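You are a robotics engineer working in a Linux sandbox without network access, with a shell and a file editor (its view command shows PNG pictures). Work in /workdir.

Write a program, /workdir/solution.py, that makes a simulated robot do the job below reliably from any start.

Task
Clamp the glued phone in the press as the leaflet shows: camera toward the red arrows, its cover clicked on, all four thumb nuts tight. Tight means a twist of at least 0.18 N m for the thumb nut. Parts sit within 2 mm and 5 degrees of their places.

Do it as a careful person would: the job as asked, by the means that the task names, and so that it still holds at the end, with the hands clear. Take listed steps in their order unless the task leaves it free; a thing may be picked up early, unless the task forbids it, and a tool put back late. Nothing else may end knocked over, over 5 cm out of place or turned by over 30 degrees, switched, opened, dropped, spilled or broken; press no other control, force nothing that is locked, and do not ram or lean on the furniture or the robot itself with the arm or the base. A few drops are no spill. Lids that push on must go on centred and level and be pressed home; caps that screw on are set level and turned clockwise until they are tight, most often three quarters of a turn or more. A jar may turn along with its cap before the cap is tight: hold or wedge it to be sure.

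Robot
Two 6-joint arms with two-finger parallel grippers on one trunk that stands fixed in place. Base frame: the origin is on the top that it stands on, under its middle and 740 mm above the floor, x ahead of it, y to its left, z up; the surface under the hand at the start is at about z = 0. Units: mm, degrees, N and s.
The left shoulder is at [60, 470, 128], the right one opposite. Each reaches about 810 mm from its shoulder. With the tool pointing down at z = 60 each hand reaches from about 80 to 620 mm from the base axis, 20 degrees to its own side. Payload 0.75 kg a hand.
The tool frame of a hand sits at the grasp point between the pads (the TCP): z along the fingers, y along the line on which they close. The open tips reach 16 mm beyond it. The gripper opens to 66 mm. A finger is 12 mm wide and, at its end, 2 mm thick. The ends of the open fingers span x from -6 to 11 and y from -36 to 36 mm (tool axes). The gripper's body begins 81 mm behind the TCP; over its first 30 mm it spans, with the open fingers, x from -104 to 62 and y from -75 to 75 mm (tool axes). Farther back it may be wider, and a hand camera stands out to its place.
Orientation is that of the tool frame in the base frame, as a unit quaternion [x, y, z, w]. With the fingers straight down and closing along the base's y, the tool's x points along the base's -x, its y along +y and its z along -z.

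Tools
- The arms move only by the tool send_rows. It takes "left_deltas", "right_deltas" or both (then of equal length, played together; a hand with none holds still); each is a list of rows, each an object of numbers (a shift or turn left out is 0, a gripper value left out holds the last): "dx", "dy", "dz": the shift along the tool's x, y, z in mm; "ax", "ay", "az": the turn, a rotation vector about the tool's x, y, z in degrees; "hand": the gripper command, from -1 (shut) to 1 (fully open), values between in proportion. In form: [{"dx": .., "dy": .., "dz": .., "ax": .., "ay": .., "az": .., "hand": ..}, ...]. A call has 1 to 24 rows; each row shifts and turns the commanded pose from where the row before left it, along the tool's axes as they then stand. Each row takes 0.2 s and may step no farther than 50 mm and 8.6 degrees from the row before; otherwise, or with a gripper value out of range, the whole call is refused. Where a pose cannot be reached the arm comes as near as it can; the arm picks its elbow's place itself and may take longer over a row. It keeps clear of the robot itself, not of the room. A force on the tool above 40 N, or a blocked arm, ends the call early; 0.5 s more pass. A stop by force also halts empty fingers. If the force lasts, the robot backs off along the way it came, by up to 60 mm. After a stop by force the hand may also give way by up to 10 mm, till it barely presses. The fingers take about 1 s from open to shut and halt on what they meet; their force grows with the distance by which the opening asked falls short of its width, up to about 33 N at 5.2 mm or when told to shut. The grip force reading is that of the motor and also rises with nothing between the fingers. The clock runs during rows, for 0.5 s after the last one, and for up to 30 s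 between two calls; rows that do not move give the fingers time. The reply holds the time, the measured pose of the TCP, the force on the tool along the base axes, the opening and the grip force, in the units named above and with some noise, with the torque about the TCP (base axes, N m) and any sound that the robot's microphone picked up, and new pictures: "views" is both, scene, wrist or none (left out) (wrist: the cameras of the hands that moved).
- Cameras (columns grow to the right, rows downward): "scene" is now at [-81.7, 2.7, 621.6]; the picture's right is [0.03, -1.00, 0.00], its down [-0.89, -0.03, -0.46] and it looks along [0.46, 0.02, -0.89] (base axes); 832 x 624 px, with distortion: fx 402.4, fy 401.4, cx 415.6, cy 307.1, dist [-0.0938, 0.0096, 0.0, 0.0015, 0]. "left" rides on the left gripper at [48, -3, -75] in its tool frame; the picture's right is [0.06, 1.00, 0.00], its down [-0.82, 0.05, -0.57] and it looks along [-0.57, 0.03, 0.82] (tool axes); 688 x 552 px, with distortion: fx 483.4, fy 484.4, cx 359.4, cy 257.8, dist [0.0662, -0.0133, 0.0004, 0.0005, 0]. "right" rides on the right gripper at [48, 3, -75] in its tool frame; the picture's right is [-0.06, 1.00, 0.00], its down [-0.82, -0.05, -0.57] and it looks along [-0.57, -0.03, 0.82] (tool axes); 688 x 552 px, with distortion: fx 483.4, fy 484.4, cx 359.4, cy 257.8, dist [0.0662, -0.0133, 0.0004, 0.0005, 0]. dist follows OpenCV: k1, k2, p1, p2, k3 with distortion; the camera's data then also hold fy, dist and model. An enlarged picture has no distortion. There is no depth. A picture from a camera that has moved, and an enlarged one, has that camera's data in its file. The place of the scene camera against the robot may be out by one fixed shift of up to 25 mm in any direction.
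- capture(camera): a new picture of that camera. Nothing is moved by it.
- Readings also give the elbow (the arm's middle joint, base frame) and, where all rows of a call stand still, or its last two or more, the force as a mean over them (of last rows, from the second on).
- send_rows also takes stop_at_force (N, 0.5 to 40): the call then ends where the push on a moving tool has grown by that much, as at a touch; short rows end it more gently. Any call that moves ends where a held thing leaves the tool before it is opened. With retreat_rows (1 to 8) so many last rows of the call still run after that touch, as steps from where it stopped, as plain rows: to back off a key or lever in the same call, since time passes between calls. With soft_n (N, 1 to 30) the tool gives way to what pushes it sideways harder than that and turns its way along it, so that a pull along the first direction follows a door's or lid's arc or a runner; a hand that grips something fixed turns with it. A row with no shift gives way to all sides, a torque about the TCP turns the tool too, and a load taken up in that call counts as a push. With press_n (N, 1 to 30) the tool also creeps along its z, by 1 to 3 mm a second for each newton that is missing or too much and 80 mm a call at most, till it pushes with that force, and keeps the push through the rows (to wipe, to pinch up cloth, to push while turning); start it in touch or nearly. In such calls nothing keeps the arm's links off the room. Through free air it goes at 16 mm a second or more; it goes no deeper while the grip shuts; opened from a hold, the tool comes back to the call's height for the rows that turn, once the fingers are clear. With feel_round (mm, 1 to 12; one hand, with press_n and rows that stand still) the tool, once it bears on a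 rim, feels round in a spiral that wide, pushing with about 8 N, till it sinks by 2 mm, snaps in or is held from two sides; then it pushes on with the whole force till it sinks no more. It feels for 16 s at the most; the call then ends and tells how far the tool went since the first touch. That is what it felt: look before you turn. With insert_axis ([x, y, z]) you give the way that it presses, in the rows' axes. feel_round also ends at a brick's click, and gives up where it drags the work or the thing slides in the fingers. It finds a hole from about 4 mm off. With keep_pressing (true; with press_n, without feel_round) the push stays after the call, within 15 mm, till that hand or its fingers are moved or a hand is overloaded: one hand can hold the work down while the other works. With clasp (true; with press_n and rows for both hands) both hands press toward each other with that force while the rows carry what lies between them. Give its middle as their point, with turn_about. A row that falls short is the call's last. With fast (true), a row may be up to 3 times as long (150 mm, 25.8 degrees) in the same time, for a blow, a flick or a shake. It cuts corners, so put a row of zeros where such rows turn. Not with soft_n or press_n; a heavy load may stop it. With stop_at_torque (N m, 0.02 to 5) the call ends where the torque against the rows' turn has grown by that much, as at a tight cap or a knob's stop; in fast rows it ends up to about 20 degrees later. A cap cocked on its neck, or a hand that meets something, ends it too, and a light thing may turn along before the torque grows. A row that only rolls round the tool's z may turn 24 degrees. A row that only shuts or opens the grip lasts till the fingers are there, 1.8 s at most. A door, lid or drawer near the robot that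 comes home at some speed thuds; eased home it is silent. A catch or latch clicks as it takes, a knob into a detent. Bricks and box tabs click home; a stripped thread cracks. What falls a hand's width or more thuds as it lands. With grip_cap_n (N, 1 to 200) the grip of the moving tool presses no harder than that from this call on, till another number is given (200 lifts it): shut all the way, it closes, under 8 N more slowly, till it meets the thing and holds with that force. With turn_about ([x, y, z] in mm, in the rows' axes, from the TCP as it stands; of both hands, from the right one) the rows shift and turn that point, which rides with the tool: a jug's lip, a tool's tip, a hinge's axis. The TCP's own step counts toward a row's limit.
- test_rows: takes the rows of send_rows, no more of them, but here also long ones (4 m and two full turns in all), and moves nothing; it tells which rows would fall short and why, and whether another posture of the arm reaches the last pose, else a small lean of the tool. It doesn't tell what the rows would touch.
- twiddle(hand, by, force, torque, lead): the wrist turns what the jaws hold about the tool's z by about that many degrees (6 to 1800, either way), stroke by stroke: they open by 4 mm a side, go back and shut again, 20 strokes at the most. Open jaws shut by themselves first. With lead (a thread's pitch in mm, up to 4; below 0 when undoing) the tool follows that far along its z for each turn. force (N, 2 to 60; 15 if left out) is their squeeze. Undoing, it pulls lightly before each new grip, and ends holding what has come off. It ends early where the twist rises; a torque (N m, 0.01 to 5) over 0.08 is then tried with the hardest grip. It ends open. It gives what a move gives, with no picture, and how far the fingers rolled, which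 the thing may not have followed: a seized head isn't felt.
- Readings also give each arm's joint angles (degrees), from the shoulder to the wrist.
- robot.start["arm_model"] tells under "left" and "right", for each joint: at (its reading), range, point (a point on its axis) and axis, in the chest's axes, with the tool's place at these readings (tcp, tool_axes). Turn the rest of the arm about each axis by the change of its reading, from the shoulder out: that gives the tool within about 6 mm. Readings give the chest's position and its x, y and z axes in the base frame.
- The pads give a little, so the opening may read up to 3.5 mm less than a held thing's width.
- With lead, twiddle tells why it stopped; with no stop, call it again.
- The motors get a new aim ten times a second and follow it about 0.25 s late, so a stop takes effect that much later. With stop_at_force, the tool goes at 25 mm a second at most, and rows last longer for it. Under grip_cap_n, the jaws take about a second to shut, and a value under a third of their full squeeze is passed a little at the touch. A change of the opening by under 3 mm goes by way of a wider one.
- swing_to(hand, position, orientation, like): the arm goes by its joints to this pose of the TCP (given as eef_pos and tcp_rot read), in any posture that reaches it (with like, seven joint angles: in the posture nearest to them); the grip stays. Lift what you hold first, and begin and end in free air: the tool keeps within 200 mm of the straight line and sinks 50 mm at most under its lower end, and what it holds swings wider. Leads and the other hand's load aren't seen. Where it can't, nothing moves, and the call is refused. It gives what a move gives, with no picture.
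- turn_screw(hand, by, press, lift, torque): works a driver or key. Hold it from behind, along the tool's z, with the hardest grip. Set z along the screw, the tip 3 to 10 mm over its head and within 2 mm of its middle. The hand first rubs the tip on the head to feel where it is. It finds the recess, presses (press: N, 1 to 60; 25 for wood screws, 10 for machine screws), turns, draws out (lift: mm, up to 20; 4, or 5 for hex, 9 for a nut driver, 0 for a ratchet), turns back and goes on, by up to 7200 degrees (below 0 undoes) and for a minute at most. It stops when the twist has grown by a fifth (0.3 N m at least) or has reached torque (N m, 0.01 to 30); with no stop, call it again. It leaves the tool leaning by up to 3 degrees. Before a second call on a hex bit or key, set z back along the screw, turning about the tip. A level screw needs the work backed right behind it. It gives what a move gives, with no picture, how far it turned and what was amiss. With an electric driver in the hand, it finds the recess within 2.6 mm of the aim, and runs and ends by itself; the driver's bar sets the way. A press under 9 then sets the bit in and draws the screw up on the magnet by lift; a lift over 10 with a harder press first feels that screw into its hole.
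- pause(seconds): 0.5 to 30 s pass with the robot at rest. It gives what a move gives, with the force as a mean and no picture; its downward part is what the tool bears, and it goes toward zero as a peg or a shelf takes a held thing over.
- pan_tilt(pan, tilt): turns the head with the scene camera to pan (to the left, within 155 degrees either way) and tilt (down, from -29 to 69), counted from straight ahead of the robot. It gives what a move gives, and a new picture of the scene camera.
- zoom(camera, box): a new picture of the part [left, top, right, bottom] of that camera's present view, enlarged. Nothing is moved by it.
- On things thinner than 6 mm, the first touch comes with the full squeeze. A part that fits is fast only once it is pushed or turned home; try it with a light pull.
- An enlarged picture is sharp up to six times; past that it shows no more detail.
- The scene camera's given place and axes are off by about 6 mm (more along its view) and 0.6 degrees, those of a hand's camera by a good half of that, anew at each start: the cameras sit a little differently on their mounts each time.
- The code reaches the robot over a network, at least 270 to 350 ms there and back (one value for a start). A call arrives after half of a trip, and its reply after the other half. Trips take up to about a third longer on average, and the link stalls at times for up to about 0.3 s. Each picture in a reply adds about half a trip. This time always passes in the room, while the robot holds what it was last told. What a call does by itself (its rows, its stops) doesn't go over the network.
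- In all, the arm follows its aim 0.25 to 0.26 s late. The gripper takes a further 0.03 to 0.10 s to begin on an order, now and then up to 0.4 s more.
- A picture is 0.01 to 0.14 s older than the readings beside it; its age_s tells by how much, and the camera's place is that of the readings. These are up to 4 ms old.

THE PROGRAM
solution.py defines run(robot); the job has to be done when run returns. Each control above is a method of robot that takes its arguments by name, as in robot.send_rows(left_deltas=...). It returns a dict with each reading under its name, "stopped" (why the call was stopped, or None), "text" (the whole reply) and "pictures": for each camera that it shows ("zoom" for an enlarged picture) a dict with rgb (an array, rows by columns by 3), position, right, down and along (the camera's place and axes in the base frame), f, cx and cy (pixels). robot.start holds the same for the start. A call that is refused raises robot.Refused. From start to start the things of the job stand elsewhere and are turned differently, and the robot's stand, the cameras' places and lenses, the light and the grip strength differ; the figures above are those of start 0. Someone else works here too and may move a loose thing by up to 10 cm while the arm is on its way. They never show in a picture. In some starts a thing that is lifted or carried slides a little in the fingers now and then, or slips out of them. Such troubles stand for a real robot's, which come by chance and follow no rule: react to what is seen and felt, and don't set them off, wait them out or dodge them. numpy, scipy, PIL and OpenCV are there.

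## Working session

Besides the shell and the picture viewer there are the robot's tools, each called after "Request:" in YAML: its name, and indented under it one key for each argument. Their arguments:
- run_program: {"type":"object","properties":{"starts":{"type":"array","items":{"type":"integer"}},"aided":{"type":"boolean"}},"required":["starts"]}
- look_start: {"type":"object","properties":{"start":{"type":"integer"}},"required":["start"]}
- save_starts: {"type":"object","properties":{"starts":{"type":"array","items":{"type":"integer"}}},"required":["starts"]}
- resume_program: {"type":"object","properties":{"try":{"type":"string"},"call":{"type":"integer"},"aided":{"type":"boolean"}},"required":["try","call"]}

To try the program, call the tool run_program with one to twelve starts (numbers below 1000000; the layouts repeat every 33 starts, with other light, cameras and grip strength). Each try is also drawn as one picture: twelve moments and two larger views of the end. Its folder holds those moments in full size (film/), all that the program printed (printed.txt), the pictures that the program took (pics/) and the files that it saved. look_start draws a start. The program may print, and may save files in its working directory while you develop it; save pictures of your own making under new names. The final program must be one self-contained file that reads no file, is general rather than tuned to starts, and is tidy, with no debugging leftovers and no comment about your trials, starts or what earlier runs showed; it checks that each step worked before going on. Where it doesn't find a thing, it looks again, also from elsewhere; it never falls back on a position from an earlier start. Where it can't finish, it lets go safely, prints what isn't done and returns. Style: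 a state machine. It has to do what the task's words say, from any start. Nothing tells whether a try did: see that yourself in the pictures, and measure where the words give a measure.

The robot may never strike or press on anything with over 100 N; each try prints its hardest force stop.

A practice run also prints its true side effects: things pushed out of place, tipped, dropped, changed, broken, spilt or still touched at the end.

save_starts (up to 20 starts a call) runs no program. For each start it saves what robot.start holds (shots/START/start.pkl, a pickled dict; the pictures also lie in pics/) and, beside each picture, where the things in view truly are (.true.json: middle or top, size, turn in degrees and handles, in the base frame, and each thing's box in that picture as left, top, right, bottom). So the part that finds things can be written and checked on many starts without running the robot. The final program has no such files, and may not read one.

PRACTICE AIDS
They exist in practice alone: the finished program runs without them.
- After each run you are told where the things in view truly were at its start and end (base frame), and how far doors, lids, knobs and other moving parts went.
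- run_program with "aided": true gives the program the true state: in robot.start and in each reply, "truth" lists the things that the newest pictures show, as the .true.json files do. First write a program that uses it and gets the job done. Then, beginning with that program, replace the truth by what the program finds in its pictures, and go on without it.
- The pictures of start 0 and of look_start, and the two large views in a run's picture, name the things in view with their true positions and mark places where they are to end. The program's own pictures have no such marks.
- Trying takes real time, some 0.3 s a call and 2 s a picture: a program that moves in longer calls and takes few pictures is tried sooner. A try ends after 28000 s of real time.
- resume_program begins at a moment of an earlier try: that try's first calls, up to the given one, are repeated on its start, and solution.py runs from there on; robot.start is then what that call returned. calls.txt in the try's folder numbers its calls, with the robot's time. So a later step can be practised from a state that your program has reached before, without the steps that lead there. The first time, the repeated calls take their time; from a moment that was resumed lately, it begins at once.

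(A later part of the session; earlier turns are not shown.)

```bash
cd /workdir; cat dev/src/40_arm.py dev/src/50_calib.py
```

```text
# ---------------------------------------------------------------------------
# The arms
# ---------------------------------------------------------------------------

JOINTS = [0, 1, 3, 4, 5, 6]
FULL_OPENING = 66.0
LOWEST_ANGLES = np.array([-165, -60, 38, -80, 20, -168])
HIGHEST_ANGLES = np.array([165, 66, 170, 80, 121, 168])
ELBOW_LIMIT = 485.0
POST_CLEARANCE = 100.0
WRIST = np.array([0.0, 0.0, -200.0])
FULL_REACH = 606.0
BEARING = np.array([False, True, True, False, False, False])
LEARNING = np.array([0.4, 0.4, 0.15, 0.15, 0.15, 0.15])


class Setback(Exception):
    """A step did not go as planned."""


class Chain:
    """The kinematics of one arm."""

    def __init__(self, model, chest):
        self.home = np.array(model["at"], float)[JOINTS]
        self.points = np.array(model["point"], float)[JOINTS] + chest
        axes = np.array(model["axis"], float)[JOINTS]
        self.axes = axes / np.linalg.norm(axes, axis=1, keepdims=True)
        self.tool = framed(model["tool_axes"], np.array(model["tcp"]) + chest)
        self.ends = (np.array(model["range"], float)[JOINTS] + [1, -1]).T

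    def links(self, angles):
        """The tool's pose, and a point and the direction of each joint's axis."""
        pose, points, axes = np.eye(4), [], []
        for point, axis, angle in zip(self.points, self.axes, angles - self.home):
            points.append(carry(pose, point))
            axes.append(pose[:3, :3] @ axis)
            joint = turn(*(axis * angle))
            joint[:3, 3] = point - joint[:3, :3] @ point
            pose = pose @ joint
        return pose @ self.tool, np.array(points), np.array(axes)

    def forward(self, angles):
        return self.links(angles)[0]

    def rates(self, angles, point=(0, 0, 0)):
        """The tool's pose, and how a point of the tool shifts and turns with each joint."""
        pose, points, axes = self.links(angles)
        return pose, np.vstack([np.cross(axes, carry(pose, point) - points).T * np.pi / 180, axes.T])

    def solve(self, goal, angles):
        for _ in range(30):
            pose, rates = self.rates(angles)
            step = np.linalg.solve(rates, difference(goal, pose))
            size = np.abs(step).max()
            angles = angles + step * min(1, 20 / max(size, 1e-9))
            if size < 0.01:
                return angles
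        return None


class Arm:
    """One arm with its hand and camera.

    The joints' readings are out by fixed `offsets`, and each joint stops short of its command
    by a lag that depends on the way it came. Poses given to an arm are true ones.
    """

    def __init__(self, rig, side):
        start = rig.robot.start
        self.rig, self.side = rig, side
        self.sign = 1 if side == "left" else -1
        self.chain = Chain(start["arm_model"][side], np.array(start["chest position"], float).round())
        self.shoulder = self.chain.points[1]
        self.offsets, self.footing = np.zeros(6), np.eye(4)
        self.lag_up = np.array([-0.16, 0.1, -0.1, -0.12, -0.28, -0.2])
        self.lag_down = np.array([0.19, 1.9, 0.8, 0.15, 0.25, 0.15])
        self.read(start)
        self.lose_track()
        self.mount = self.given_mount = inverse(self.reading) @ View.given_pose(start["pictures"][side])
        self.white = np.ones(3)

    def read(self, reply):
        """Take in a reply; the rough joint readings are sharpened with the reading of the tool's pose."""
        self.reading = shift(*reply[self.side + "_eef_pos"])
        self.reading[:3, :3] = Rotation.from_quat(reply[self.side + "_tcp_rot"]).as_matrix()
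        self.opening = reply[self.side + "_gripper_width"]
        angles = np.array(reply[self.side + "_joint angles"], float)[JOINTS]
        pose, rates = self.chain.rates(angles)
        weights = np.array([10, 10, 10, 20, 20, 20.0])
        matrix = np.vstack([rates * weights[:, None], np.eye(6) * 28])
        misses = np.r_[difference(self.reading, pose) * weights, np.zeros(6)]
        self.angles = angles + np.linalg.lstsq(matrix, misses, rcond=None)[0]

    def lose_track(self):
        """After a stop the command is not known; it is then near where the arm stands."""
        self.command, self.aims, self.adrift = self.reading, self.angles, True

    def tool_at(self, angles):
        return self.footing @ self.chain.forward(angles + self.offsets)

    @property
    def tool(self):
        return self.tool_at(self.angles)

    @property
    def fingers(self):
        return fingers_shape(self.opening), self.tool

    def angles_for(self, goal, near=None):
        """The readings at which the tool is truly at the goal; None if there are none."""
        if near is None:
            wrist = carry(goal, WRIST) - self.shoulder
            if np.linalg.norm(wrist) > FULL_REACH - 3:
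                return None
            bearing = np.degrees(np.arctan2(wrist[1], wrist[0]))
            half = np.degrees(np.arccos(np.linalg.norm(wrist) / FULL_REACH))
            rise = np.degrees(np.arctan2(wrist[2], np.hypot(*wrist[:2])))
            near = np.array([-self.sign * bearing, 79 - rise - half, 11 + 2 * half, 0, 90 + rise - half, 0])
            near[5] = -self.sign * heading(inverse(self.chain.forward(near)) @ goal)
        angles = self.chain.solve(inverse(self.footing) @ goal, near + self.offsets)
        return None if angles is None else wrapped(angles - self.offsets)

    def workable(self, angles):
        """Whether this posture keeps clear of the joints' ends, a stretched arm, the side wall and the robot's post."""
        if angles is None or not ((angles > LOWEST_ANGLES) & (angles < HIGHEST_ANGLES)).all():
            return False
        elbow, wrist = self.chain.links(angles)[1][2:4, :2]
        return (angles[2] + self.offsets[2] > LOWEST_ANGLES[2] and self.sign * elbow[1] < ELBOW_LIMIT
                and np.linalg.norm(np.linspace(elbow, wrist, 12), axis=1).min() > POST_CLEARANCE)

    def within_reach(self, goal):
        """The goal, drawn toward the shoulder if it is too far from it."""
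        wrist = carry(goal, WRIST) - self.shoulder
        farthest = np.sqrt(max(0.0, (FULL_REACH - 8) ** 2 - wrist[2] ** 2))
        return shift(*wrist[:2] * min(0.0, farthest / np.hypot(*wrist[:2]) - 1)) @ goal

    def way(self, goals, pace):
        """Joint readings along straight lines through the goals."""
        steps = [self.angles]
        for goal in map(self.within_reach, goals):
            first, last = steps[-1], self.angles_for(goal)
            if last is None:
                raise Setback("a pose is out of reach")
            origin = self.tool_at(first)[:3, 3]
            line = goal[:3, 3] - origin
            spin = np.linalg.norm(difference(goal, self.tool_at(first))[3:])
            count = int(max(np.linalg.norm(line) / pace, spin / 6.2, np.abs(last - first).max() / 8)) + 1
            for share in np.interp(np.arange(1, count + 2) / (count + 1), [0, 0.1, 0.75, 1], [0, 0.07, 0.88, 1]):
                between = first + (last - first) * share
                pose = self.tool_at(between)
                pose[:3, 3] = origin + line * share
                angles = self.angles_for(pose, between)
                steps.append(between if angles is None or np.abs(angles - between).max() > 45 else angles)
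        return steps[1:]

    def rows_to(self, command):
        step = inverse(self.command) @ command
        spin = rotation_vector(step)
        count = int(max(np.linalg.norm(step[:3, 3]) / 48, np.linalg.norm(spin) / 8.4)) + 1
        self.command = command
        return [dict(zip(("dx", "dy", "dz", "ax", "ay", "az"),
                         map(float, (*(step[:3, 3] @ turn(*(spin * i / count))[:3, :3] / count), *(spin / count)))))
                for i in range(count)]

    def send(self, rows, **options):
        for first in range(0, len(rows), 24):
            reply = self.rig.call("send_rows", **{self.side + "_deltas": rows[first:first + 24]}, **options)
            stop = reply["stopped"] or ("out of reach" in reply["text"] and "a row was out of reach")
            if stop:
                self.lose_track()
                if "stop_at_torque" in options and "torque" in stop:
                    break
                raise Setback(f"the {self.side} arm stopped: {stop}")
        return reply

    def lag_scale(self, angles):
        """The shoulder's friction grows with the arm's reach."""
        reach = np.linalg.norm((self.chain.forward(angles)[:3, 3] - self.shoulder)[:2])
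        return np.array([1, (reach + 110) / 420, 1, 1, 1, 1])

    def drive(self, steps, opening=None, learn=True, **options):
        """Take the joints through these readings, with commands that make up for their lags.

        A joint that is to stand still is commanded to the middle of its dead band,
        but those that bear the arm's weight keep their commands.
        """
        rows, expected = [], self.angles
        for angles in np.clip(steps, *self.chain.ends):
            sense = np.sign(angles - expected) * (np.abs(angles - expected) > 0.02)
            expected, scale = np.where(sense, angles, expected), self.lag_scale(angles)
            up, down = self.lag_up, self.lag_down * scale
            aims = expected - (up + down + sense * (up - down)) / 2
            self.aims = np.where(BEARING & (sense == 0), self.aims, aims)
            rows += self.rows_to(self.chain.forward(self.aims))
        if opening is not None:
            rows[0]["hand"] = self.hand_value(opening)
        reply = self.send(rows + [{"dx": 0.0}], **options)
        if learn and not self.adrift:
            miss = LEARNING * np.clip(self.angles - expected, -0.8, 0.8)
            self.lag_up = self.lag_up + miss * (sense > 0)
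            self.lag_down = np.maximum(self.lag_down + miss * (sense < 0) / scale, self.lag_up + 0.1)
        return reply

    def go(self, *goals, pace=40, **options):
        self.drive(self.way(goals, pace), **options)

    def miss(self, goal, point):
        """How far a point of the tool, and the tool's heading, are from the goal's."""
        return np.r_[carry(goal, point) - carry(self.tool, point), difference(goal, self.tool)[5]]

    def edge(self, goal, point, down=True, wiggle=0.0, **options):
        """Edge a point of the tool to the goal's: sideways with the wrist alone, then down if told to.

        With a wiggle, the point also goes round in a circle of that radius.
        """
        miss = self.miss(goal, point)
        rates = self.chain.rates(self.angles + self.offsets, point)[1]

        def sideways(x, y, spin=0.0):
            return np.r_[0, 0, 0, np.linalg.solve(rates[[0, 1, 5], 3:], [x, y, spin])]

        first = self.angles + sideways(*miss[[0, 1, 3]])
        last = first
        if down and miss[2] < 0:
            last = self.angles_for(shift(z=miss[2]) @ self.tool_at(first), first)
            if last is None:
                raise Setback("a pose is out of reach")
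            last[0] = first[0]
        count = int(-miss[2] / 4) + 2 if last is not first else 1
        steps = [first + (last - first) * (1 - (1 - share) ** 1.5) for share in np.arange(1, count + 1) / count]
        if wiggle:
            steps += [last + sideways(x, y) for x, y, _ in np.tile(circle(wiggle, 0, count=6), (2, 1))] + [last]
        return self.drive(steps, **options)

    def settle(self, goal, point, within, spin, band, tries):
        """Bring a point of the tool straight over or under the goal's, within a band of heights.

        Where the wrist sticks, it is asked for more each time.
        """
        more = before = np.zeros(2)
        for _ in range(tries):
            miss = self.miss(goal, point)
            aside = np.hypot(*miss[:2])
            if aside < within and abs(miss[3]) < spin and abs(miss[2]) < band:
                return
            stuck = miss[:2] @ before > 0.6 * before @ before
            more, before = (more + 0.4 * miss[:2]) * stuck, miss[:2]
            if aside > 3 or miss[2] > band:
                self.go(shift(z=band / 2) @ goal, pace=10)
            else:
                self.edge(shift(*more, band / 2) @ goal, point, down=miss[2] < -band)

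    @property
    def rolled(self):
        """How far clockwise the hand is told to stand."""
        return -self.sign * self.aims[5]

    def roll_to(self, angle, opening=None, pace=23.9, **options):
        """Set the fingers, if told to, and turn the hand about its axis; returns the twist against it at the end."""
        by = float(angle - self.rolled)
        count = int(abs(by) / pace) + 1
        self.aims, self.command = np.r_[self.aims[:5], -self.sign * angle], self.command @ turn(z=by)
        rows = [] if opening is None else [{"hand": self.hand_value(opening)}]
        return self.send(rows + [{"az": by / count}] * count + [{"az": 0.0}], **options)[self.side + "_moment"][2]

    def take_bearings(self):
        """Give an absolute command for where the arm stands, from which the rows count anew."""
        self.aims = self.angles - (self.lag_up + self.lag_down * self.lag_scale(self.angles)) / 2
        self.command, self.adrift = self.chain.forward(self.aims), False
        reply = self.rig.call("swing_to", hand=self.side, position=self.command[:3, 3].tolist(),
                              orientation=Rotation.from_matrix(self.command[:3, :3]).as_quat().tolist(),
                              like=np.insert(self.aims, 2, 0).tolist())
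        if reply["stopped"]:
            self.lose_track()

    @staticmethod
    def hand_value(opening):
        return float(np.clip(2 * opening / FULL_OPENING - 1, -1, 1))

    def set_opening(self, opening, **options):
        self.send([{"hand": self.hand_value(opening)}], **options)

    def look(self, points=None):
        """A picture of the hand's camera; enlarged on these points, if there are any."""
        if points is None:
            picture = self.rig.robot.capture(camera=self.side)["pictures"][self.side]
        else:
            frame = View(self.rig.robot.start["pictures"][self.side], self.tool @ self.mount).box_round(points)
            picture = self.rig.robot.zoom(camera=self.side, box=frame)["pictures"]["zoom"]
        return View(picture, self.tool @ self.mount, self.white)

    def looking_at(self, point, yaw, outward, sideways, height):
        """A workable pose from which the hand's camera, so high up, sees the point; None if there is none."""
        toward = point - self.shoulder
        for more in (0, 6, 12, 18):
            attitude = turn(z=np.degrees(np.arctan2(toward[1], toward[0]))) @ turn(x=sideways, y=-outward - more)
            attitude = attitude @ turn(z=yaw) @ DOWN
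            eye, sight = carry(attitude, self.mount[:3, 3]), carry(attitude, [-0.42, 0, 0.91])
            pose = shift(*(point - sight * (point[2] - height - eye[2]) / sight[2] - eye)) @ attitude
            if self.workable(self.angles_for(pose)):
                return pose
        return None


class Rig:
    """The robot: two arms and the scene camera."""

    def __init__(self, robot):
        self.robot = robot
        self.arms = [Arm(self, side) for side in ("left", "right")]
        self.scene, self.white = None, np.ones(3)
        self.sounds = []

    def call(self, name, **arguments):
        try:
            reply = getattr(self.robot, name)(**arguments)
        except self.robot.Refused as refusal:
            raise Setback(f"{name} was refused: {refusal}") from refusal
        for arm in self.arms:
            arm.read(reply)
        self.sounds.append(str(reply.get("heard", "")))
        return reply

    def aim_head(self, pan, tilt_down):
        picture = self.call("pan_tilt", pan=pan, tilt=tilt_down)["pictures"]["scene"]
        self.scene = View(picture, View.given_pose(picture))

    def look(self, points=None):
        """A picture of the scene camera; enlarged on these points, if there are any."""
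        if points is None:
            picture = self.robot.capture(camera="scene")["pictures"]["scene"]
        else:
            picture = self.robot.zoom(camera="scene", box=self.scene.box_round(points))["pictures"]["zoom"]
        return View(picture, self.scene.pose, self.white)

    def nearest_arm(self, point):
        return min(self.arms, key=lambda arm: np.linalg.norm(arm.shoulder - point))

    def viewpoints(self, point):
        """Arms, each with a pose in the clear from which its camera sees this point."""
        arms = sorted(self.arms, key=lambda arm: np.linalg.norm(arm.shoulder - point))
        for arm, yaw in product(arms, (0, 60, -60, 120, -120)):
            pose = arm.looking_at(point, yaw, 0, 0, 200)
            if pose is not None and pose[0, 3] > 30 and np.hypot(*pose[:2, 3]) > 150 and abs(pose[1, 3]) < 400:
                yield arm, pose
# ---------------------------------------------------------------------------
# Calibration: the press is the gauge for both arms and for the scene camera
# ---------------------------------------------------------------------------

# Views of the press: the hand's turn, its lean outward and sideways, and its height.
GAUGE_VIEWS = [(0, 5, 0, 160), (-35, 5, 22, 130), (-75, 15, -15, 170), (-115, 28, 5, 130), (-30, -12, -12, 130),
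               (20, 20, -22, 140), (65, 12, 20, 130), (110, 28, -5, 160), (45, -5, 0, 200)]


def colour_cast(view, press):
    """The colour in which this picture shows the press's grey plate."""
    plate = np.median(view.colours_at(carry(press, circle(30, 0))), 0)
    return plate / plate.mean()


class Calibration:
    """Finds the joints' offsets, the cameras' mounts and the press's pose from pictures of the press."""

    ARM_SPREAD = np.r_[[2.5] * 6, [2.5] * 3, [0.3] * 3, 3, 3, 1.5]
    PRESS_SPREAD = np.array([15, 15, 1.5])
    SIGHT_SPREAD = np.array([0.3, 0.3, 0.3, 0.1, 0.1, 0.1])

    def __init__(self, rig, press):
        self.rig, self.first_press, self.press = rig, press, press
        self.sightings = []
        self.values = np.zeros(3 + 2 * len(self.ARM_SPREAD))

    def adopt(self, values):
        self.press = nudged(self.first_press, np.r_[values[:2], 0, 0, 0, values[2]])
        for arm, own in zip(self.rig.arms, values[3:].reshape(2, -1)):
            arm.offsets, arm.mount, arm.footing = own[:6], nudged(arm.given_mount, own[6:12]), shift(*own[12:])

    def equations(self, arm, angles, camera):
        """How far a sighting is from the model, 120 mm ahead of the camera, and how the values change that."""
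        seen, eye = self.press @ camera @ shift(z=120), arm.tool_at(angles) @ arm.mount
        ahead = eye @ shift(z=120)
        tool, by_joints = arm.chain.rates(angles + arm.offsets, carry(arm.mount, [0, 0, 120]))
        by_press = np.zeros((6, 3))
        by_press[:2, :2], by_press[:, 2] = np.eye(2), turning(UP, seen[:3, 3] - self.press[:3, 3])
        by_mount = [np.r_[axis, 0, 0, 0] for axis in tool[:3, :3].T]
        by_mount += [turning(axis, ahead[:3, 3] - eye[:3, 3]) for axis in tool[:3, :3].T]
        by_arm = np.c_[by_joints, np.array(by_mount).T, np.eye(6)[:, :3]]
        rates = np.hstack([-by_press] + [by_arm * (other is arm) for other in self.rig.arms])
        return difference(seen, ahead) / self.SIGHT_SPREAD, rates / self.SIGHT_SPREAD[:, None]

    def solve(self):
        spread = np.r_[self.PRESS_SPREAD, self.ARM_SPREAD, self.ARM_SPREAD]
        for softness in (100, 30, 10, 3, 3):
            misses, rates = map(np.concatenate, zip(*(self.equations(*entry) for entry in self.sightings)))
            weighted = rates.T / (1 + (misses / softness) ** 2)
            self.values += np.linalg.solve(weighted @ rates + np.diag(spread ** -2),
                                           weighted @ misses - self.values / spread ** 2)
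            self.adopt(self.values)

    def sight(self, arm):
        """Add a picture of the press from where the arm stands."""
        view = arm.look()
        known = sum(entry[0] is arm for entry in self.sightings)
        doubt = (45, 20, 15, 10)[min(known, 3)]
        seen, share = fit(view, PRESS, self.press, [doubt] * 3 + [6] * 3, [arm.fingers], doubt, 8)
        seen, share = fit(view, PRESS, seen, [10] * 3 + [4] * 3, [arm.fingers], slack=3)
        if share > 0.6:
            if not known:
                arm.white = arm.white * colour_cast(view, seen)
            self.sightings.append((arm, arm.angles, inverse(seen) @ view.pose))
            self.solve()

    def calibrate(self, arm):
        for stance in GAUGE_VIEWS:
            pose = arm.looking_at(self.press[:3, 3], *stance)
            if pose is not None:
                arm.go(pose, opening=FULL_OPENING)
                self.sight(arm)
        if sum(entry[0] is arm for entry in self.sightings) < 5:
            raise Setback(f"the {arm.side} camera did not make out the press often enough")
```

```bash
cd /workdir; cat dev/src/55_bench.py
```

```text
# ---------------------------------------------------------------------------
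# The bench: what lies where, as the scene camera sees it
# ---------------------------------------------------------------------------

CELL = 2.0
MAP_CORNER = np.array([-120.0, -620.0])
MAP_CELLS = (390, 620)
MAP_POINTS = np.moveaxis(np.indices(MAP_CELLS), 0, -1) * CELL + MAP_CORNER
SURVEY_HEIGHT = 10.0
CLUTTER_HEIGHT = 28.0
WORKSPACE = (MAP_POINTS[..., 0] > -20) & (np.abs(MAP_POINTS[..., 1]) < 500)
GLARE = 245


def cells_of(points):
    cells = np.round((np.asarray(points)[..., :2] - MAP_CORNER) / CELL).astype(int)
    cells = np.clip(cells, 0, np.array(MAP_CELLS) - 1)
    return cells[..., 0], cells[..., 1]


def widened(image, by):
    size = 2 * int(round(by / CELL)) + 1
    return cv2.dilate(image, cv2.getStructuringElement(cv2.MORPH_ELLIPSE, (size, size)))


def despeckled(mask):
    return cv2.morphologyEx(mask.astype(np.uint8), cv2.MORPH_OPEN, np.ones((3, 3)))


def footprint(points, margin=0):
    """The cells of the map that lie under these points' hull."""
    mask = np.zeros(MAP_CELLS, np.uint8)
    corners = np.round((np.asarray(points)[:, 1::-1] - MAP_CORNER[::-1]) / CELL * 16).astype(np.int32)
    cv2.fillConvexPoly(mask, cv2.convexHull(corners), 1, shift=4)
    return widened(mask, margin) > 0


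def top_view(view, height):
    """The picture as a map of the level at this height; black where it shows nothing."""
    pixels = view.pixels(np.dstack([MAP_POINTS, np.full(MAP_CELLS, float(height))]))
    return view.sample(pixels) * view.inside(pixels)[..., None]


def shadow(eye, points, margin):
    """The cells that these points' hull covers in a survey from this eye."""
    return footprint(eye + (points - eye) * ((SURVEY_HEIGHT - eye[2]) / (points[:, 2:] - eye[2])), margin)


def hsv_of(rgb):
    return np.moveaxis(cv2.cvtColor(np.atleast_3d(rgb).reshape(-1, 1, 3), cv2.COLOR_RGB2HSV).reshape(rgb.shape), -1, 0)


class Overview:
    """A picture of a camera as a map of colours. The table's own brightness tells pale from dark."""

    def __init__(self, camera):
        self.camera, self.view = camera, camera.look()
        self.eye = self.view.eye
        self.rgb = cv2.GaussianBlur(top_view(self.view, SURVEY_HEIGHT), (0, 0), 0.6)
        self.hsv = hue, saturation, value = hsv_of(self.rgb)
        self.table = (np.abs(hue - 156) < 14) & (saturation > 0.22) & (saturation < 0.56)
        self.brightness = np.median(value[self.table]) if self.table.any() else 100.0

    def like(self, kind, hsv=None):
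        """Where the map, or these other colours of the same camera, are of this kind's colour. Brass may glare."""
        hue, saturation, value = self.hsv if hsv is None else hsv
        own, play, least, most = kind.colour
        alike = (np.abs(wrapped(hue - own)) <= play) & (saturation >= least) & (saturation <= most)
        glaring = (value > GLARE) & (saturation < least) & (kind is NUT)
        return alike & (value > (0.85 if kind.pale else 0.3) * self.brightness) | glaring

    def coloured(self, view, kind, pose, blockers=()):
        """Whether a picture of this camera shows a part's own colour where it should."""
        face = kind.corners * ([0.987, 0.973, 0] if kind is PHONE else [0.8, 0.8, 0]) + [0, 0, kind.top]
        spots = carry(pose, face * [0.6, 0.6, 0] if kind.round and tilt(pose) > 60 else face)
        seen = ~hidden(view, spots, blockers, 0)
        return self.like(kind, hsv_of(view.colours_at(spots)))[seen].sum() >= 0.4 * seen.sum()


def stencil(outline, yaw, radius, hole=None):
    """A filter that gives a map's mean within this outline, less its hole, turned by yaw."""
    half, fine = int(radius / CELL) + 1, 4
    image = np.zeros(((2 * half + 1) * fine,) * 2, np.float32)
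    for points, value in [(part, 1) for part in outline] + ([] if hole is None else [(hole, 0)]):
        cells = (carry(turn(z=yaw), points)[:, 1::-1] / CELL + half + 0.5) * fine - 0.5
        cv2.fillConvexPoly(image, cv2.convexHull(cells.round().astype(np.int32)), value)
    image = cv2.resize(image, (2 * half + 1,) * 2, interpolation=cv2.INTER_AREA)
    return image / image.sum()


def find_press(view):
    """The press's rough pose in a scene picture: a pale plate on a dark mat, its red marks ahead."""
    top = top_view(view, PLATE_TOP)
    pale = np.log(top.min(-1) + 20)
    pale = np.minimum(pale, np.percentile(pale, 90))
    red = np.clip(top @ RED / (top.max(-1) + 20), 0, 0.4).astype(np.float32)
    plate, marks = PRESS[0].points, [body.points for body in PRESS if body.tint is RED]
    best, pose = -np.inf, None
    for yaw in range(0, 360, 10):
        inner, outer = stencil([plate], yaw, 124), stencil([box(-93, 93, -79, 79, 0, 0)], yaw, 124, plate)
        score = cv2.filter2D(pale, -1, inner - outer) + 2 * cv2.filter2D(red, -1, stencil(marks, yaw, 124) - inner)
        if score.max() > best:
            best = score.max()
            pose = shift(*MAP_POINTS[np.unravel_index(np.argmax(score), MAP_CELLS)], PLATE_TOP) @ turn(z=yaw)
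    return pose


def levelled(pose):
    return shift(*pose[:3, 3]) @ turn(z=heading(pose))


def attitudes(kind, yaw, uneven):
    """The ways in which a part may lie, the likeliest first: how it is turned and how high it is raised."""
    ways = [(turn(z=yaw), raised) for raised in sorted({kind.riser, 0}, reverse=True)]
    if kind.round:
        for slope, count in [(22, 6), (45, 6)] * uneven + [(90, 9)]:
            ways += [(turn(z=bearing) @ turn(y=slope), 0)
                     for bearing in np.arange(count) * (180 if slope == 90 else 360) / count]
    elif uneven:
        slopes = (10, 0), (0, 6), (25, 0), (0, 16), (42, 0), (0, 28), (15, 10), (15, -10)
        ways += [(turn(z=yaw) @ turn(sense * x, sense * y), 0) for x, y in slopes for sense in (1, -1)]
    return ways


def right_way_round(view, kind, pose, blockers):
    """The pose, or its twin of the same outline, whichever shows the part's token or the nut's hub and hole."""
    if kind is NUT:
        ways = pose, pose @ shift(z=HUB[1]) @ turn(y=180)
        own, other = (fit(view, kind.details, way, [0.2] * 3 + [0] * 3, [(kind.shape[:1], way), *blockers], slack=0.5)[1]
                      for way in ways)
        return ways[other > own + 0.15]
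    if kind.token is None:
        return pose
    spots, sense = circle(2.5, 0) + kind.token[0], kind.token[1]
    return max(pose, pose @ turn(z=180), key=lambda way: sense * view.colours_at(carry(way, spots)).mean())


def tidied(kind, pose):
    """The pose, with the top up unless that matters, and set level if it nearly is; a round part's x runs downhill."""
    if pose[2, 2] < 0 and kind is not NUT:
        pose = pose @ turn(y=180)
    slope = np.degrees(np.arccos(np.clip(pose[2, 2], -1, 1)))
    if tilt(pose) < (2.5 if kind.round else 0.8):
        return levelled(pose) @ turn(y=180 * (slope > 90))
    if kind.round:
        return shift(*pose[:3, 3]) @ turn(z=np.degrees(np.arctan2(pose[1, 2], pose[0, 2]))) @ turn(y=slope)
    return pose


class Bench:
    """The press with what is seated in it, the loose parts, and the heights of all that a hand could meet."""

    def __init__(self, rig, press):
        self.rig, self.press = rig, press
        self.seated, self.risers, self.failures = {}, [], []
        self.undisturbed = None
        guess = press @ shift(24, 0, MAT_TOP - PLATE_TOP)
        self.mat = fit(rig.look(), MAT, guess, [20, 20, 0, 0, 0, 2], search=40, slack=5)[0]
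        self.survey()

    def contents(self, press=None):
        """The seated parts, as (shape, pose)."""
        press = self.press if press is None else press
        return [(seat.kind.shape, press @ pose) for seat, pose in self.seated.items()]

    def blockers(self, pose):
        """What else could hide a part at this pose."""
        others = [(shape, place) for shape, place in self.contents() if np.linalg.norm((place - pose)[:3, 3]) > 1]
        return [(PRESS, self.press)] + others if np.linalg.norm((pose - self.press)[:2, 3]) < 200 else []

    def on_stud(self, pose):
        return np.linalg.norm(carry(inverse(self.press), pose[:3, 3])[:2] - STUDS, axis=1).min() < 4

    def survey(self):
        """Map the ground, what is fixed on it and the clutter, from a new picture of the scene camera."""
        self.overview = overview = Overview(self.rig)
        if self.undisturbed is None:
            self.undisturbed = overview.rgb
        _, saturation, value = overview.hsv
        on_mat = footprint(carry(self.mat, MAT[0].points))
        mat = widened(on_mat.astype(np.uint8), 8) & (saturation < 0.42) & (value < 0.9 * overview.brightness)
        self.clutter = despeckled(~overview.table & (mat == 0)) > 0
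        self.plain = ~self.clutter

        self.ground = np.where(on_mat, MAT_TOP, 0).astype(np.float32)
        small = [carry(self.mat, peg) for peg in PEGS] + self.risers
        for shape, pose in [(PRESS, self.press)] + self.contents():
            for body in shape:
                points = carry(pose, body.points)
                self.clutter &= ~shadow(overview.eye, points, 6)
                if body.planes is not None and (body is PRESS[0] or shape is not PRESS):
                    self.ground = np.maximum(self.ground, footprint(points) * np.float32(points[:, 2].max()))
                elif body.planes is not None:
                    small.append(points)
        self.fixed = self.ground
        for points in small:
            self.fixed = np.maximum(self.fixed, footprint(points, 2) * np.float32(points[:, 2].max()))
        self.tall = self.furniture()
        self.clutter &= self.tall == 0

    def furniture(self):
        """The heights of the robot's post and feet and of the leaflet."""
        posts = [((0, 0), 55, 45), ((0, 0), 36, 700)]
        posts += [(arm.shoulder[:2], radius, height) for arm in self.rig.arms for radius, height in ((112, 22), (72, 170))]
        tall = np.max([(np.linalg.norm(MAP_POINTS - middle, axis=-1) < radius) * height
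                       for middle, radius, height in posts], 0).astype(np.float32)
        beyond = carry(inverse(self.mat), np.dstack([MAP_POINTS, np.zeros(MAP_CELLS)]))[..., 0] > 150
        paper = despeckled(self.overview.like(COVER) & beyond)
        blobs = [cv2.convexHull(blob) for blob in cv2.findContours(paper, cv2.RETR_EXTERNAL, cv2.CHAIN_APPROX_NONE)[0]]
        blobs = [cv2.approxPolyDP(blob, 3, True)[:, 0] for blob in blobs if cv2.contourArea(blob) * CELL ** 2 > 20000]
        for blob in blobs:
            corners = blob[:, ::-1] * CELL + MAP_CORNER
            sides = [side for side in zip(corners, np.roll(corners, 1, 0)) if np.linalg.norm(side[0] - side[1]) > 150]
            if sides:
                ends = sorted(min(sides, key=lambda side: side[0][0] + side[1][0]), key=lambda end: end[1])
                along = (ends[1] - ends[0]) / np.linalg.norm(ends[1] - ends[0])
                behind, aside = np.moveaxis((MAP_POINTS - ends[0]) @ [[along[1], along[0]], [-along[0], along[1]]], -1, 0)
                under = (behind > -2) & (aside > -8) & (aside < np.linalg.norm(ends[1] - ends[0]) + 4)
                tall = np.maximum(tall, under * (5 + np.maximum(behind, 0) / np.tan(np.radians(LEAFLET_LEAN))))
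        return tall.astype(np.float32)

    def obstacles(self, without=None):
        """The heights of all low things, but for the one whose corners are given."""
        clutter = self.clutter if without is None else self.clutter & ~shadow(self.overview.eye, without, 6)
        return np.maximum(np.maximum(self.fixed, self.tall), clutter * (self.ground + CLUTTER_HEIGHT))

    def likeness(self, kind, overview):
        """A map of where a part of this kind may lie: its colour, but for the press's own and the seated parts'."""
        alike = overview.like(kind) & (self.tall == 0) & WORKSPACE
        change = np.abs(overview.rgb - self.undisturbed).max(-1) if overview is self.overview else 0
        doubles = [body.points for body in PRESS if kind.pale or kind is NUT or (kind is RING and body.tint is RED)]
        for points in doubles:
            alike &= ~shadow(overview.eye, carry(self.press, points), 3) | (change > 0.12 * overview.brightness)
        for seat, pose in self.seated.items():
            if seat.kind is kind:
                alike &= ~shadow(overview.eye, carry(self.press @ pose, kind.corners), 3)
        return alike.astype(np.float32)

    def candidates(self, kind, overview):
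        """Rough poses of what looks like a loose part of this kind, the likeliest first."""
        def grown(by):
            return circle(kind.width / 2 + by, 0) if kind.round else oblong(kind.length + 2 * by, kind.width + 2 * by, 1, 0)

        alike, radius = self.likeness(kind, overview), np.hypot(kind.length, kind.width) / 2 + 20
        yaws = [0] if kind.round else range(0, 180, 6)
        scores = []
        for yaw in yaws:
            if kind is PHONE:
                inner, outer = stencil([grown(1)], yaw, radius, grown(-4)), stencil([grown(-7)], yaw, radius)
            else:
                inner, outer = stencil([grown(0)], yaw, radius), stencil([grown(14)], yaw, radius, grown(8))
            scores.append(cv2.filter2D(alike, -1, inner - outer))
        score, found = np.max(scores, 0), []
        while score.max() > 0.22 and len(found) < 8:
            cell = np.unravel_index(np.argmax(score), MAP_CELLS)
            pose = shift(*MAP_POINTS[cell], SURVEY_HEIGHT) @ turn(z=yaws[np.argmax([each[cell] for each in scores])])
            score[footprint(carry(pose, grown(0.3 * kind.width + 5)))] = 0
            sight = pose[:3, 3] - overview.eye
            line = overview.eye + sight * (np.arange(90.0, -1, -1)[:, None] - overview.eye[2]) / sight[2]
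            pose[:3, 3] = line[np.argmax(line[:, 2] <= self.ground[cells_of(line)] + kind.top)]
            found.append(pose)
        return found

    def resting(self, kind, pose, eye, raised=0):
        """The pose, slid along the line of sight till the part rests on the ground."""
        sight = pose[:3, 3] - eye
        for _ in range(2):
            points = carry(pose, np.vstack([kind.corners * [share, share, 1] for share in (1, 0.7, 0.4)]))
            floors = self.ground[cells_of(points)]
            lowest = np.argmin(points[:, 2])
            floor = floors[lowest] if 3 < tilt(pose) < 80 else np.percentile(floors, 60)
            pose = shift(*((floor + raised - points[lowest, 2]) * sight / sight[2])) @ pose
        return pose

    def examine(self, kind, rough, overview):
        """The exact pose of a loose part near this rough one, from an enlarged picture; None if it is none."""
        half = np.array([kind.length, kind.width]) / 2 + (22 if kind.round else 12)
        view = overview.camera.look(carry(rough, box(-half[0], half[0], -half[1], half[1], -10, 20)))
        blockers, corners = self.blockers(rough), carry(rough, kind.corners)
        uneven = bool(np.ptp(self.obstacles(corners)[footprint(corners, 6)]) > 1)
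        best, best_share = None, 0.58
        for attitude, raised in attitudes(kind, heading(rough), uneven):
            pose = shift(*rough[:3, 3]) @ attitude
            if pose[:3, 2] @ (view.eye - pose[:3, 3]) < 0:
                pose = pose @ turn(y=180)
            propped = tilt(pose) > 1 or (uneven and not raised)
            turns = [8 * propped, 8 * propped, 8]
            pose = self.resting(kind, pose, view.eye, raised)
            pose = fit(view, kind.shape, pose, [8, 8, 0, *turns], blockers, 9, 3)[0]
            pose = self.resting(kind, right_way_round(view, kind, pose, blockers), view.eye, raised)
            spread = [4, 4, 5] if propped and not kind.round else [2, 2, 0.5]
            pose, share = fit(view, kind.shape, pose, spread + turns, blockers, slack=1.2)
            share -= 0.002 * tilt(pose)
            if share > best_share + (0.02 if best is None else 0.06) and overview.coloured(view, kind, pose):
                best, best_share = pose, share
            if best_share > 0.8 and not raised:
                break
        if best is None:
            return None
        return tidied(kind, max(best, self.resting(kind, best, view.eye), key=lambda pose: pose[2, 3]))

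    def look_at_press(self, seats):
        """An enlarged picture of the press, by which its pose is kept up to date. These seats may be taken too."""
        for border, search, turns in ((4, 0, []), (40, 35, range(-12, 13, 4)), (110, 105, range(-24, 25, 6))):
            view = self.rig.look(carry(self.press, box(-79 - border, 79 + border, -65 - border, 65 + border, 0, 60)))
            press = self.press
            if search:
                whole = PRESS + [body.moved(pose) for seat, pose in self.seated.items() for body in seat.kind.shape]
                fits = [fit(view, whole, press @ turn(z=yaw), [30, 30, 0, 0, 0, 4], (), search, 4) for yaw in turns]
                press = max(fits, key=lambda result: result[1])[0]
                view = self.rig.look(carry(press, box(-83, 83, -69, 69, 0, 60)))
            blockers = self.contents(press) + [(seat.kind.shape, press @ seat.pose) for seat in seats]
            press, share = best_fit(view, PRESS, press, [3, 3, 0, 0, 0, 1], blockers, 4)
            if share > 0.5:
                self.press = press
                return view
        raise Setback("the press is not to be seen")

    def locate(self, seat, overview, view, press, blockers=(), search=4):
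        """The pose, in the press's frame, of the part at this seat; None if it is not made out.

        The picture shows the press at the given pose. A nut may stand anywhere along its thread.
        """
        kind = seat.kind
        others = [(other.kind.shape, press @ pose) for other, pose in self.seated.items() if other is not seat]
        guess, spread = press @ seat.pose, [2, 2, 0, 0, 0, 2]
        if kind is NUT:
            guess, spread = shift(z=seat.rest / 2) @ guess, [0.3, 0.3, 4, 0, 0, 0]
        pose, share = best_fit(view, kind.shape, guess, spread, [*blockers, (PRESS, press), *others], search)
        if share > (0.6 if kind.round else 0.75) and overview.coloured(view, kind, pose, others):
            return inverse(press) @ pose
        return None

    def inspect(self, seat, overview, view, press, blockers=()):
        """Note, and tell, whether the seat holds its part."""
        self.seated.pop(seat, None)
        pose = self.locate(seat, overview, view, press, blockers)
        if pose is not None:
            miss = np.abs(difference(pose, seat.pose))
            if np.hypot(*miss[:2]) < min(1.7, seat.play + 0.2) and miss[2] < 10 and (seat.kind.round or miss[5] < 3):
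                self.seated[seat] = pose
        return seat in self.seated

    def strayed(self, seat, view):
        """Measure a seated part anew in a picture of the scene camera; tells whether it has left its place."""
        pose = self.locate(seat, self.overview, view, self.press, search=10)
        if pose is None:
            return False
        self.seated[seat] = pose
        return self.offset(seat) > seat.play + 0.3 or abs(heading(inverse(seat.pose) @ pose)) > 3

    def offset(self, seat):
        return np.linalg.norm((self.seated[seat] - seat.pose)[:2, 3])
```

```bash
cd /workdir; cat dev/src/60_plan.py; cat dev/hooks.py; cat dev/build.py; cat dev/nuts.py; cat dev/lg.sh
```

```text
# ---------------------------------------------------------------------------
# Planning: which arm takes a part, how, and where it puts it
# ---------------------------------------------------------------------------

TRAVEL_HEIGHT = 125.0
LOOK_BACK = 45.0
BETWEEN_ARMS = np.array([170.0, 0.0])
# How far into the ground the fingertips are sent to pinch up the cover where it lies flat.
PINCH = 4.0
LEANS = (0, 12, -12, 24, -24, 35, -35, 40, 45, -45)


def raised(pose):
    return shift(z=max(0.0, TRAVEL_HEIGHT - pose[2, 3])) @ pose


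def open_width(kind):
    return min(kind.width + 11, FULL_OPENING)


def grasp_of(kind, yaw, lean):
    """The tool's pose in a part's frame. With a lean of 90 or more it holds a round part that has fallen over."""
    height = kind.grip - kind.top + 5 * abs(np.sin(np.radians(lean))) * (kind is not SLEEVE)
    height, deeper = (0, 4.5) if abs(lean) >= 90 else (height, 0)
    return turn(z=yaw) @ shift(-kind.off_centre, 0, height) @ turn(y=lean) @ DOWN @ shift(*(deeper * UP - TIP))


def grasp_yaws(kind):
    return range(0, 360, 15 if kind.round else 180)


def seating_leans(kind):
    """How the hand may lean while it puts a part into the press."""
    return [lean for lean in LEANS if abs(lean) <= (35 if kind is BAR else 12)]


def roll_of(arm, tool):
    """How far the hand is turned from the way in which its arm points."""
    toward = tool[:2, 3] - arm.shoulder[:2]
    return abs(wrapped(heading(tool @ DOWN) - np.degrees(np.arctan2(toward[1], toward[0]))))


@dataclass
class Move:
    """An arm takes a part from `source` to `target`, which is a seat's pose or a free spot.

    The grasp has this yaw and lean on the part. A `captive` part is held by the press and must not be lifted.
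    """

    arm: Arm
    kind: Kind
    source: np.ndarray
    target: np.ndarray
    grasp: np.ndarray
    yaw: float
    lean: float = 0.0
    cost: float = 0.0
    seat: Seat = None
    captive: bool = False


class Room:
    """How much room the hand has round a part at one pose, where it lies or where it is to go."""

    def __init__(self, bench, kind, pose, lying_there):
        self.bench, self.kind, self.pose, self.lying_there = bench, kind, pose, lying_there
        heights = bench.obstacles(carry(pose, kind.corners) if lying_there else None).astype(np.float32)
        self.firm = widened(np.maximum(bench.fixed, bench.tall), 2)
        self.near, self.wide = widened(heights, 2), widened(heights, 8)
        self.fingers = finger_points(open_width(kind))
        self.known = {}

    def rate(self, arm, yaw, lean):
        """The cost of a grasp, its yaw, and the grasp as deep as there is room for; None if there is too little."""
        bench, kind = self.bench, self.kind
        grasp = grasp_of(kind, yaw, lean)
        tool = shift(z=0 if self.lying_there else kind.drop) @ self.pose @ grasp
        if tool[2, 2] > -0.64:
            return None
        fingers, hand = carry(tool, self.fingers), carry(tool, HAND)
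        sunk = (self.firm[cells_of(fingers)] - fingers[:, 2]).max()
        short = max(0.0, sunk + 0.5 - PINCH * (kind is COVER and self.lying_there))
        if short > 0.6 * (kind.height - kind.grip) or (hand[:, 2] - self.wide[cells_of(hand)]).min() < 4:
            return None
        stretch = np.linalg.norm(carry(raised(tool), WRIST) - arm.shoulder)
        cost = short + 0.004 * roll_of(arm, tool) + 0.02 * tilt(tool) + 0.02 * max(0.0, stretch - 540)
        cost += 3 * sum((np.abs(difference(tool, failed)) < [6] * 3 + [20] * 3).all() for failed in bench.failures)
        for heights, weight in ((self.near, 0.3), (self.wide, 0.04)):
            cost += weight * max(0.0, (heights[cells_of(fingers)] - fingers[:, 2] - short).max())
        if not self.lying_there:
            cost += 0.015 * np.clip(carry(inverse(tool), bench.press[:3, 3])[0] + 30, 0, 90)
        return cost, yaw, grasp @ shift(z=-short)

    def reachable(self, arm, grasp):
        tool = self.pose @ grasp
        above = raised(tool @ shift(z=-LOOK_BACK * self.lying_there))
        return all(arm.workable(arm.angles_for(pose)) for pose in (above, raised(tool), tool))

    def stances(self, arm, lean):
        """The best workable grasp with this lean as (cost, yaw, grasp); both of them if the part's ends differ."""
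        if (arm, lean) not in self.known:
            rated = sorted(filter(None, (self.rate(arm, yaw, lean) for yaw in grasp_yaws(self.kind))))
            workable = (stance for stance in rated if self.reachable(arm, stance[2]))
            self.known[arm, lean] = list(islice(workable, 2 if self.kind.token else 1))
        return self.known[arm, lean]


def best_move(arms, start, end, leans):
    """The cheapest way to take a part from one room to another in one go; None if there is none."""
    best, kind = None, start.kind
    for lean, arm in product(leans, arms):
        if best is not None and best.cost < 0.1 * abs(lean):
            break
        for cost, yaw, grasp in start.stances(arm, lean):
            for more, end_yaw, _ in end.stances(arm, lean):
                total = cost + more + 0.06 * abs(lean)
                if (yaw == end_yaw or not kind.token) and (best is None or total < best.cost):
                    best = Move(arm, kind, start.pose, end.pose @ turn(z=end_yaw - yaw), grasp, yaw, lean, total)
    return best


def free_spots(bench, kind, near):
    """Poses at which a part can be put down on clear, level ground, the nearest first."""
    heights = bench.obstacles()
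    taken = (heights > bench.ground) | (bench.ground > MAT_TOP) | ~bench.plain
    steps = cv2.morphologyEx(bench.ground, cv2.MORPH_GRADIENT, np.ones((3, 3))) > 0
    room, level = (cv2.distanceTransform((~mask).astype(np.uint8), cv2.DIST_L2, 5) * CELL for mask in (taken, steps))
    spots = []
    for yaw in [0] if kind.round else range(0, 180, 30):
        spine = carry(turn(z=yaw), np.linspace(-1, 1, 7)[:, None] * [(kind.length - kind.width) / 2, 0, 0])[:, :2]
        middles = MAP_POINTS[::5, ::5].reshape(-1, 2)
        cells = cells_of(middles[:, None] + spine)
        spare = np.minimum(room[cells].min(1) - 16, level[cells].min(1) - 8) - kind.width / 2
        costs = np.linalg.norm(middles - near, axis=1) - 4 * np.minimum(spare, 12)
        spots += [(cost, yaw, middle) for cost, middle in zip(costs[spare > 0], middles[spare > 0])]
    given = []
    for _, yaw, middle in sorted(spots, key=lambda spot: spot[0]):
        if all(yaw != other_yaw or np.linalg.norm(middle - other) > 30 for other_yaw, other in given):
            given.append((yaw, middle))
            yield shift(*middle, bench.ground[cells_of(middle)] + kind.top) @ turn(z=yaw)


def plan(bench, pose, seat):
    """The next move that brings the part at this pose to the seat, or to a spot from which it can get there."""
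    kind, arms = seat.kind, bench.rig.arms
    on_side = kind.round and tilt(pose) > 60
    start = Room(bench, kind, pose, True)
    end = Room(bench, kind, bench.press @ seat.pose, False)
    if not kind.round or (tilt(pose) < 5 and pose[2, 2] > 0):
        move = best_move(arms, start, end, seating_leans(kind))
        if move is not None and (move.cost < 7 or not kind.round):
            move.seat = seat
            return move
    starts = [start, Room(bench, kind, pose @ turn(x=180), True)] if on_side and kind is not NUT else [start]
    spots = list(islice(free_spots(bench, kind, BETWEEN_ARMS), 12))
    for spot in spots:
        moves = list(filter(None, (best_move(arms, way, Room(bench, kind, spot, False), LEANS) for way in starts)))
        if moves and best_move(arms, Room(bench, kind, spot, True), end, seating_leans(kind)) is not None:
            return min(moves, key=lambda move: move.cost)
    return lay_on_side(bench, start, spots) if on_side or pose[2, 2] < 0 else None


def lay_on_side(bench, start, spots):
    """A move that lays a fallen round part on its side, where a leaning hand can take it to stand it up."""
    kind, arms = start.kind, bench.rig.arms
    for spot, bearing in product(spots, (90, -90, 45, -45, 135, -135, 0, 180)):
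        laid = shift(z=kind.width / 2 - kind.top) @ spot @ turn(z=bearing) @ turn(y=90)
        move = best_move(arms, start, Room(bench, kind, laid, False), (90, -90, 134, -140))
        if move is not None:
            onward = best_move(arms, Room(bench, kind, laid, True), Room(bench, kind, spot, False), LEANS[-3:])
            if onward is not None and onward.cost < 10:
                return move
    return None


def way_back(bench, move):
    """Where the held part can be put down again: where it lay, or a free spot if that was on the press."""
    if np.linalg.norm((move.source - bench.press)[:2, 3]) < 110:
        for spot in islice(free_spots(bench, move.kind, move.source[:2, 3]), 12):
            for _, yaw, _ in Room(bench, move.kind, spot, False).stances(move.arm, move.lean):
                return spot @ turn(z=yaw - move.yaw)
    return move.source


def move_in_place(bench, seat):
    """A move by which the nearest arm takes hold of a seated part."""
    kind, source, target = seat.kind, bench.press @ bench.seated[seat], bench.press @ seat.pose
    arm = bench.rig.nearest_arm(target[:3, 3])
    yaw = min(grasp_yaws(kind), key=lambda yaw: roll_of(arm, target @ grasp_of(kind, yaw, 0)))
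    return Move(arm, kind, source, target, grasp_of(kind, yaw, 0), yaw, seat=seat, captive=True)

import io, glob
_G = globals()
class _P(pickle.Pickler):
    def persistent_id(s, o):
        if isinstance(o, Recorder): return 'robot'
        if isinstance(o, type) and _G.get(o.__name__) is o and o.__module__ == Job.__module__: return o.__name__
        if isinstance(o, Kind): return next(k for k, v in _G.items() if v is o)
def _load(path, robot):
    u = pickle.Unpickler(open(path, 'rb')); u.persistent_load = lambda k: robot if k == 'robot' else _G[k]
    return u.load()
def print(*a): log('PRINT', *a); builtins.print(*a)
_NAMES = {'green pad': 'green press pad', 'phone': 'glued phone', 'cover': 'white phone cover', 'orange pad': 'orange press pad', 'bar': 'press bar', 'sleeve': 'stop sleeve', 'ring': 'buffer ring', 'nut': 'thumb nut'}
def _truth(kind, near):
    T = Dev.truth
    if not T: return ''
    T = T['things'] if isinstance(T, dict) else T
    c = [t for t in T if t['name'] == _NAMES[kind.name]]
    if not c: return ''
    t = min(c, key=lambda t: np.linalg.norm(np.array(t['centre']) - near[:3, 3]))
    return f"TRUE {t['centre']} yaw {t.get('yaw')} tilt {t.get('tilt')}"
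def _state(name):
    f = getattr(Job, name)
    def g(s):
        m = s.move; Dev.job = s
        log('==', name, '' if m is None else f'{m.kind.name} {m.arm.side} from {m.source[:3,3]} t{tilt(m.source):.0f} to {m.target[:3,3]} lean {tilt(m.grasp):.0f} cost {m.cost:.1f} {"seat" if m.seat else "relay"}')
        if Dev.dir:
            os.makedirs('states', exist_ok=True)
            if s.rig.scene is not None: s.rig.scene.blurs = {}
            b = io.BytesIO(); _P(b).dump((s, name, getattr(s.rig.robot, 'start'))); import gzip
            open(f'states/{Dev.n}.pkl', 'wb').write(b.getvalue()) if name in SAVE else None
        return f(s)
    g.__name__ = name; setattr(Job, name, g)
SAVE = ('survey', 'click', 'tighten', 'recover', 'finish', 'insert')
for _n in ('calibrate', 'survey', 'search', 'fetch', 'set_down', 'insert', 'lay_on', 'check', 'click', 'straighten', 'tighten', 'recover', 'finish', 'give_up'):
    if hasattr(Job, _n): _state(_n)
def _spy(cls, name, say):
    f = getattr(cls, name)
    def g(s, *a, **k):
        r = f(s, *a, **k); log('  ', name, say(s, r, *a, **k)); return r
    setattr(cls, name, g)
def _tip(arm): return carry(inverse(Dev.job.bench.press) @ arm.tool, [0, 0, 16])
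_spy(Bench, 'strayed', lambda s, r, x, v: f'{r} {difference(s.seated[x], x.pose)[[0, 1, 5]]} {_truth(x.kind, s.press @ x.pose)} {_truth(PHONE, s.press)}')
_spy(Arm, 'edge', lambda s, r, goal, point, **k: f'{s.miss(goal, point)} tilt {difference(goal, s.tool)[3:5]} {k}')
_spy(Arm, 'set_opening', lambda s, r, o, **k: f'{o} -> {s.opening}')
_spy(Job, 'look_in_hand', lambda s, r, v: f'{r} {difference(s.held, inverse(s.move.grasp))} w {s.move.arm.opening} est {(s.move.arm.tool @ s.held)[:3,3]} {_truth(s.move.kind, s.move.arm.tool @ s.held)}')
_spy(Job, 'lower', lambda s, r, *a: f'{r} at {(inverse(s.bench.press) @ s.move.arm.tool @ s.held)[:3,3]}')
_spy(Job, 'sight_seat', lambda s, r: f'off {difference(r, s.move.target)} part in seat {difference(s.move.arm.tool @ s.held, r)}')
_spy(Arm, 'settle', lambda s, r, *a, **k: f'{s.miss(*a[:2])}')
_spy(Bench, 'inspect', lambda s, r, x, *a: f'{x.kind.name} {difference(s.seated[x], x.pose)[[0, 1, 2, 5]] if x in s.seated else "NOT SEATED"} {_truth(x.kind, s.press @ x.pose)} press {s.press[:2, 3]} {heading(s.press):.2f}')
_spy(Arm, 'roll_to', lambda s, r, *a, **k: f'{a[0]:.0f} at {s.rolled:.0f} twist {r} w {s.opening} tip-in-press {_tip(s)} {_truth(NUT, s.tool)}')
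_spy(Job, 'sits', lambda s, r: f'{r}')
_spy(Calibration, 'calibrate', lambda s, r, arm: f'{s.press[:3,3]} {heading(s.press):.2f} n {len(s.sightings)} rms {np.sqrt((M(s)**2).mean(0))}')
_fresh = _run
def _run(robot):
    if robot.start['time_s'] < 0.5: return _fresh(robot)
    run_, n = open('/workdir/dev/resume.txt').read().split()
    job, name, start = _load(f'/workdir/runs/{run_}/states/{n}.pkl', robot)
    robot.start = start; Dev.n = int(n)
    if 'resumed' in _G: return resumed(job, name)
    job.run(getattr(job, name))
#!/usr/bin/env python3
# build.py final | dev | <experiment.py>
import glob,sys,os
what=sys.argv[1]
text='\n\n'.join(open(f).read() for f in sorted(glob.glob('/workdir/dev/src/*.py'))).replace('Rotation\n\n\n#','Rotation\n\n#')
if what not in('final','dev'): text+='\n\n'+open(what).read()
if what!='final':
    text+=open('/workdir/dev/wrap.py').read()
    if os.path.exists('/workdir/dev/hooks.py'): text+=open('/workdir/dev/hooks.py').read()
compile(text,'solution.py','exec')
open('/workdir/solution.py','w').write(text); print(len(text.split('\n')),'lines')
import re,sys
def show(run,first=0,last=10**9):
    line=''; prev=''
    for l in open(f'/workdir/runs/{run}/log.txt'):
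        m=re.match(r'\[(\d+) ',l)
        if not m or not first<=int(m[1])<=last: continue
        if '== tighten' in l: print(line); line=f'[{m[1]}]'
        elif not line: continue
        elif 'PARAMS' in l: line+=' P'+'/'.join(l.split()[-2:])
        elif 'inspect nut' in l: line+=' see'+(re.search(r'nut \[.*?\]',l)[0].split()[-2][:-1] if 'NOT' not in l else 'NO')
        elif 'roll_to' in l:
            a=re.search(r'roll_to (\S+) at (\S+) twist (\S+) w (\S+) tip-in-press \[(.*?)\]',l); p=[float(x) for x in a[5].split()]
            off=((abs(p[0])-35)**2+(abs(p[1])-48)**2)**.5
            if a[1]=='-160': prev=''; continue
            if a[1]=='130' and prev!='draw': line+=f' {"S" if a[2]!="130" else ""}{a[2] if a[2]!="130" else ""}(z{p[2]:.0f} o{off:.0f}'+(f' w{a[4]}' if float(a[4])<23 else '')+(f' t{float(a[3])*100:.0f}' if abs(float(a[3]))>0.12 else '')+')'
            else: line+=f' {float(a[3])*100:.0f}'
        elif 'set_opening 0' in l: line+=' D'+l.split()[-1]+':'
        elif 'Setback' in l: line+=' !'+l.split(': ')[-1][:22].strip()
        if 'set_opening 0' in l: prev='draw'
        elif 'settle' in l: prev=''
    print(line)
for r in sys.argv[1:]: print('##',r,end=''); show(r)
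#!/bin/bash
# lg.sh RUN [from-call] [grep -v pattern]
awk -v n=${2:-0} '{split(substr($1,2),a," "); if (a[1]+0>=n || $1 !~ /^\[/) print}' /workdir/runs/$1/log.txt | grep -Ev "${3:-fit (calibrate|aim|__init__)|== survey|== insert|aim \[}" | sed -E 's/ [0-9]+s\]/]/; s/ +/ /g; s/\[ /[/g; s/\{.*wiggle.: ([0-9.]+).*\}/w\1/; s/\{.down.: False\}/lat/; s/\{\}//' | cut -c1-170
```

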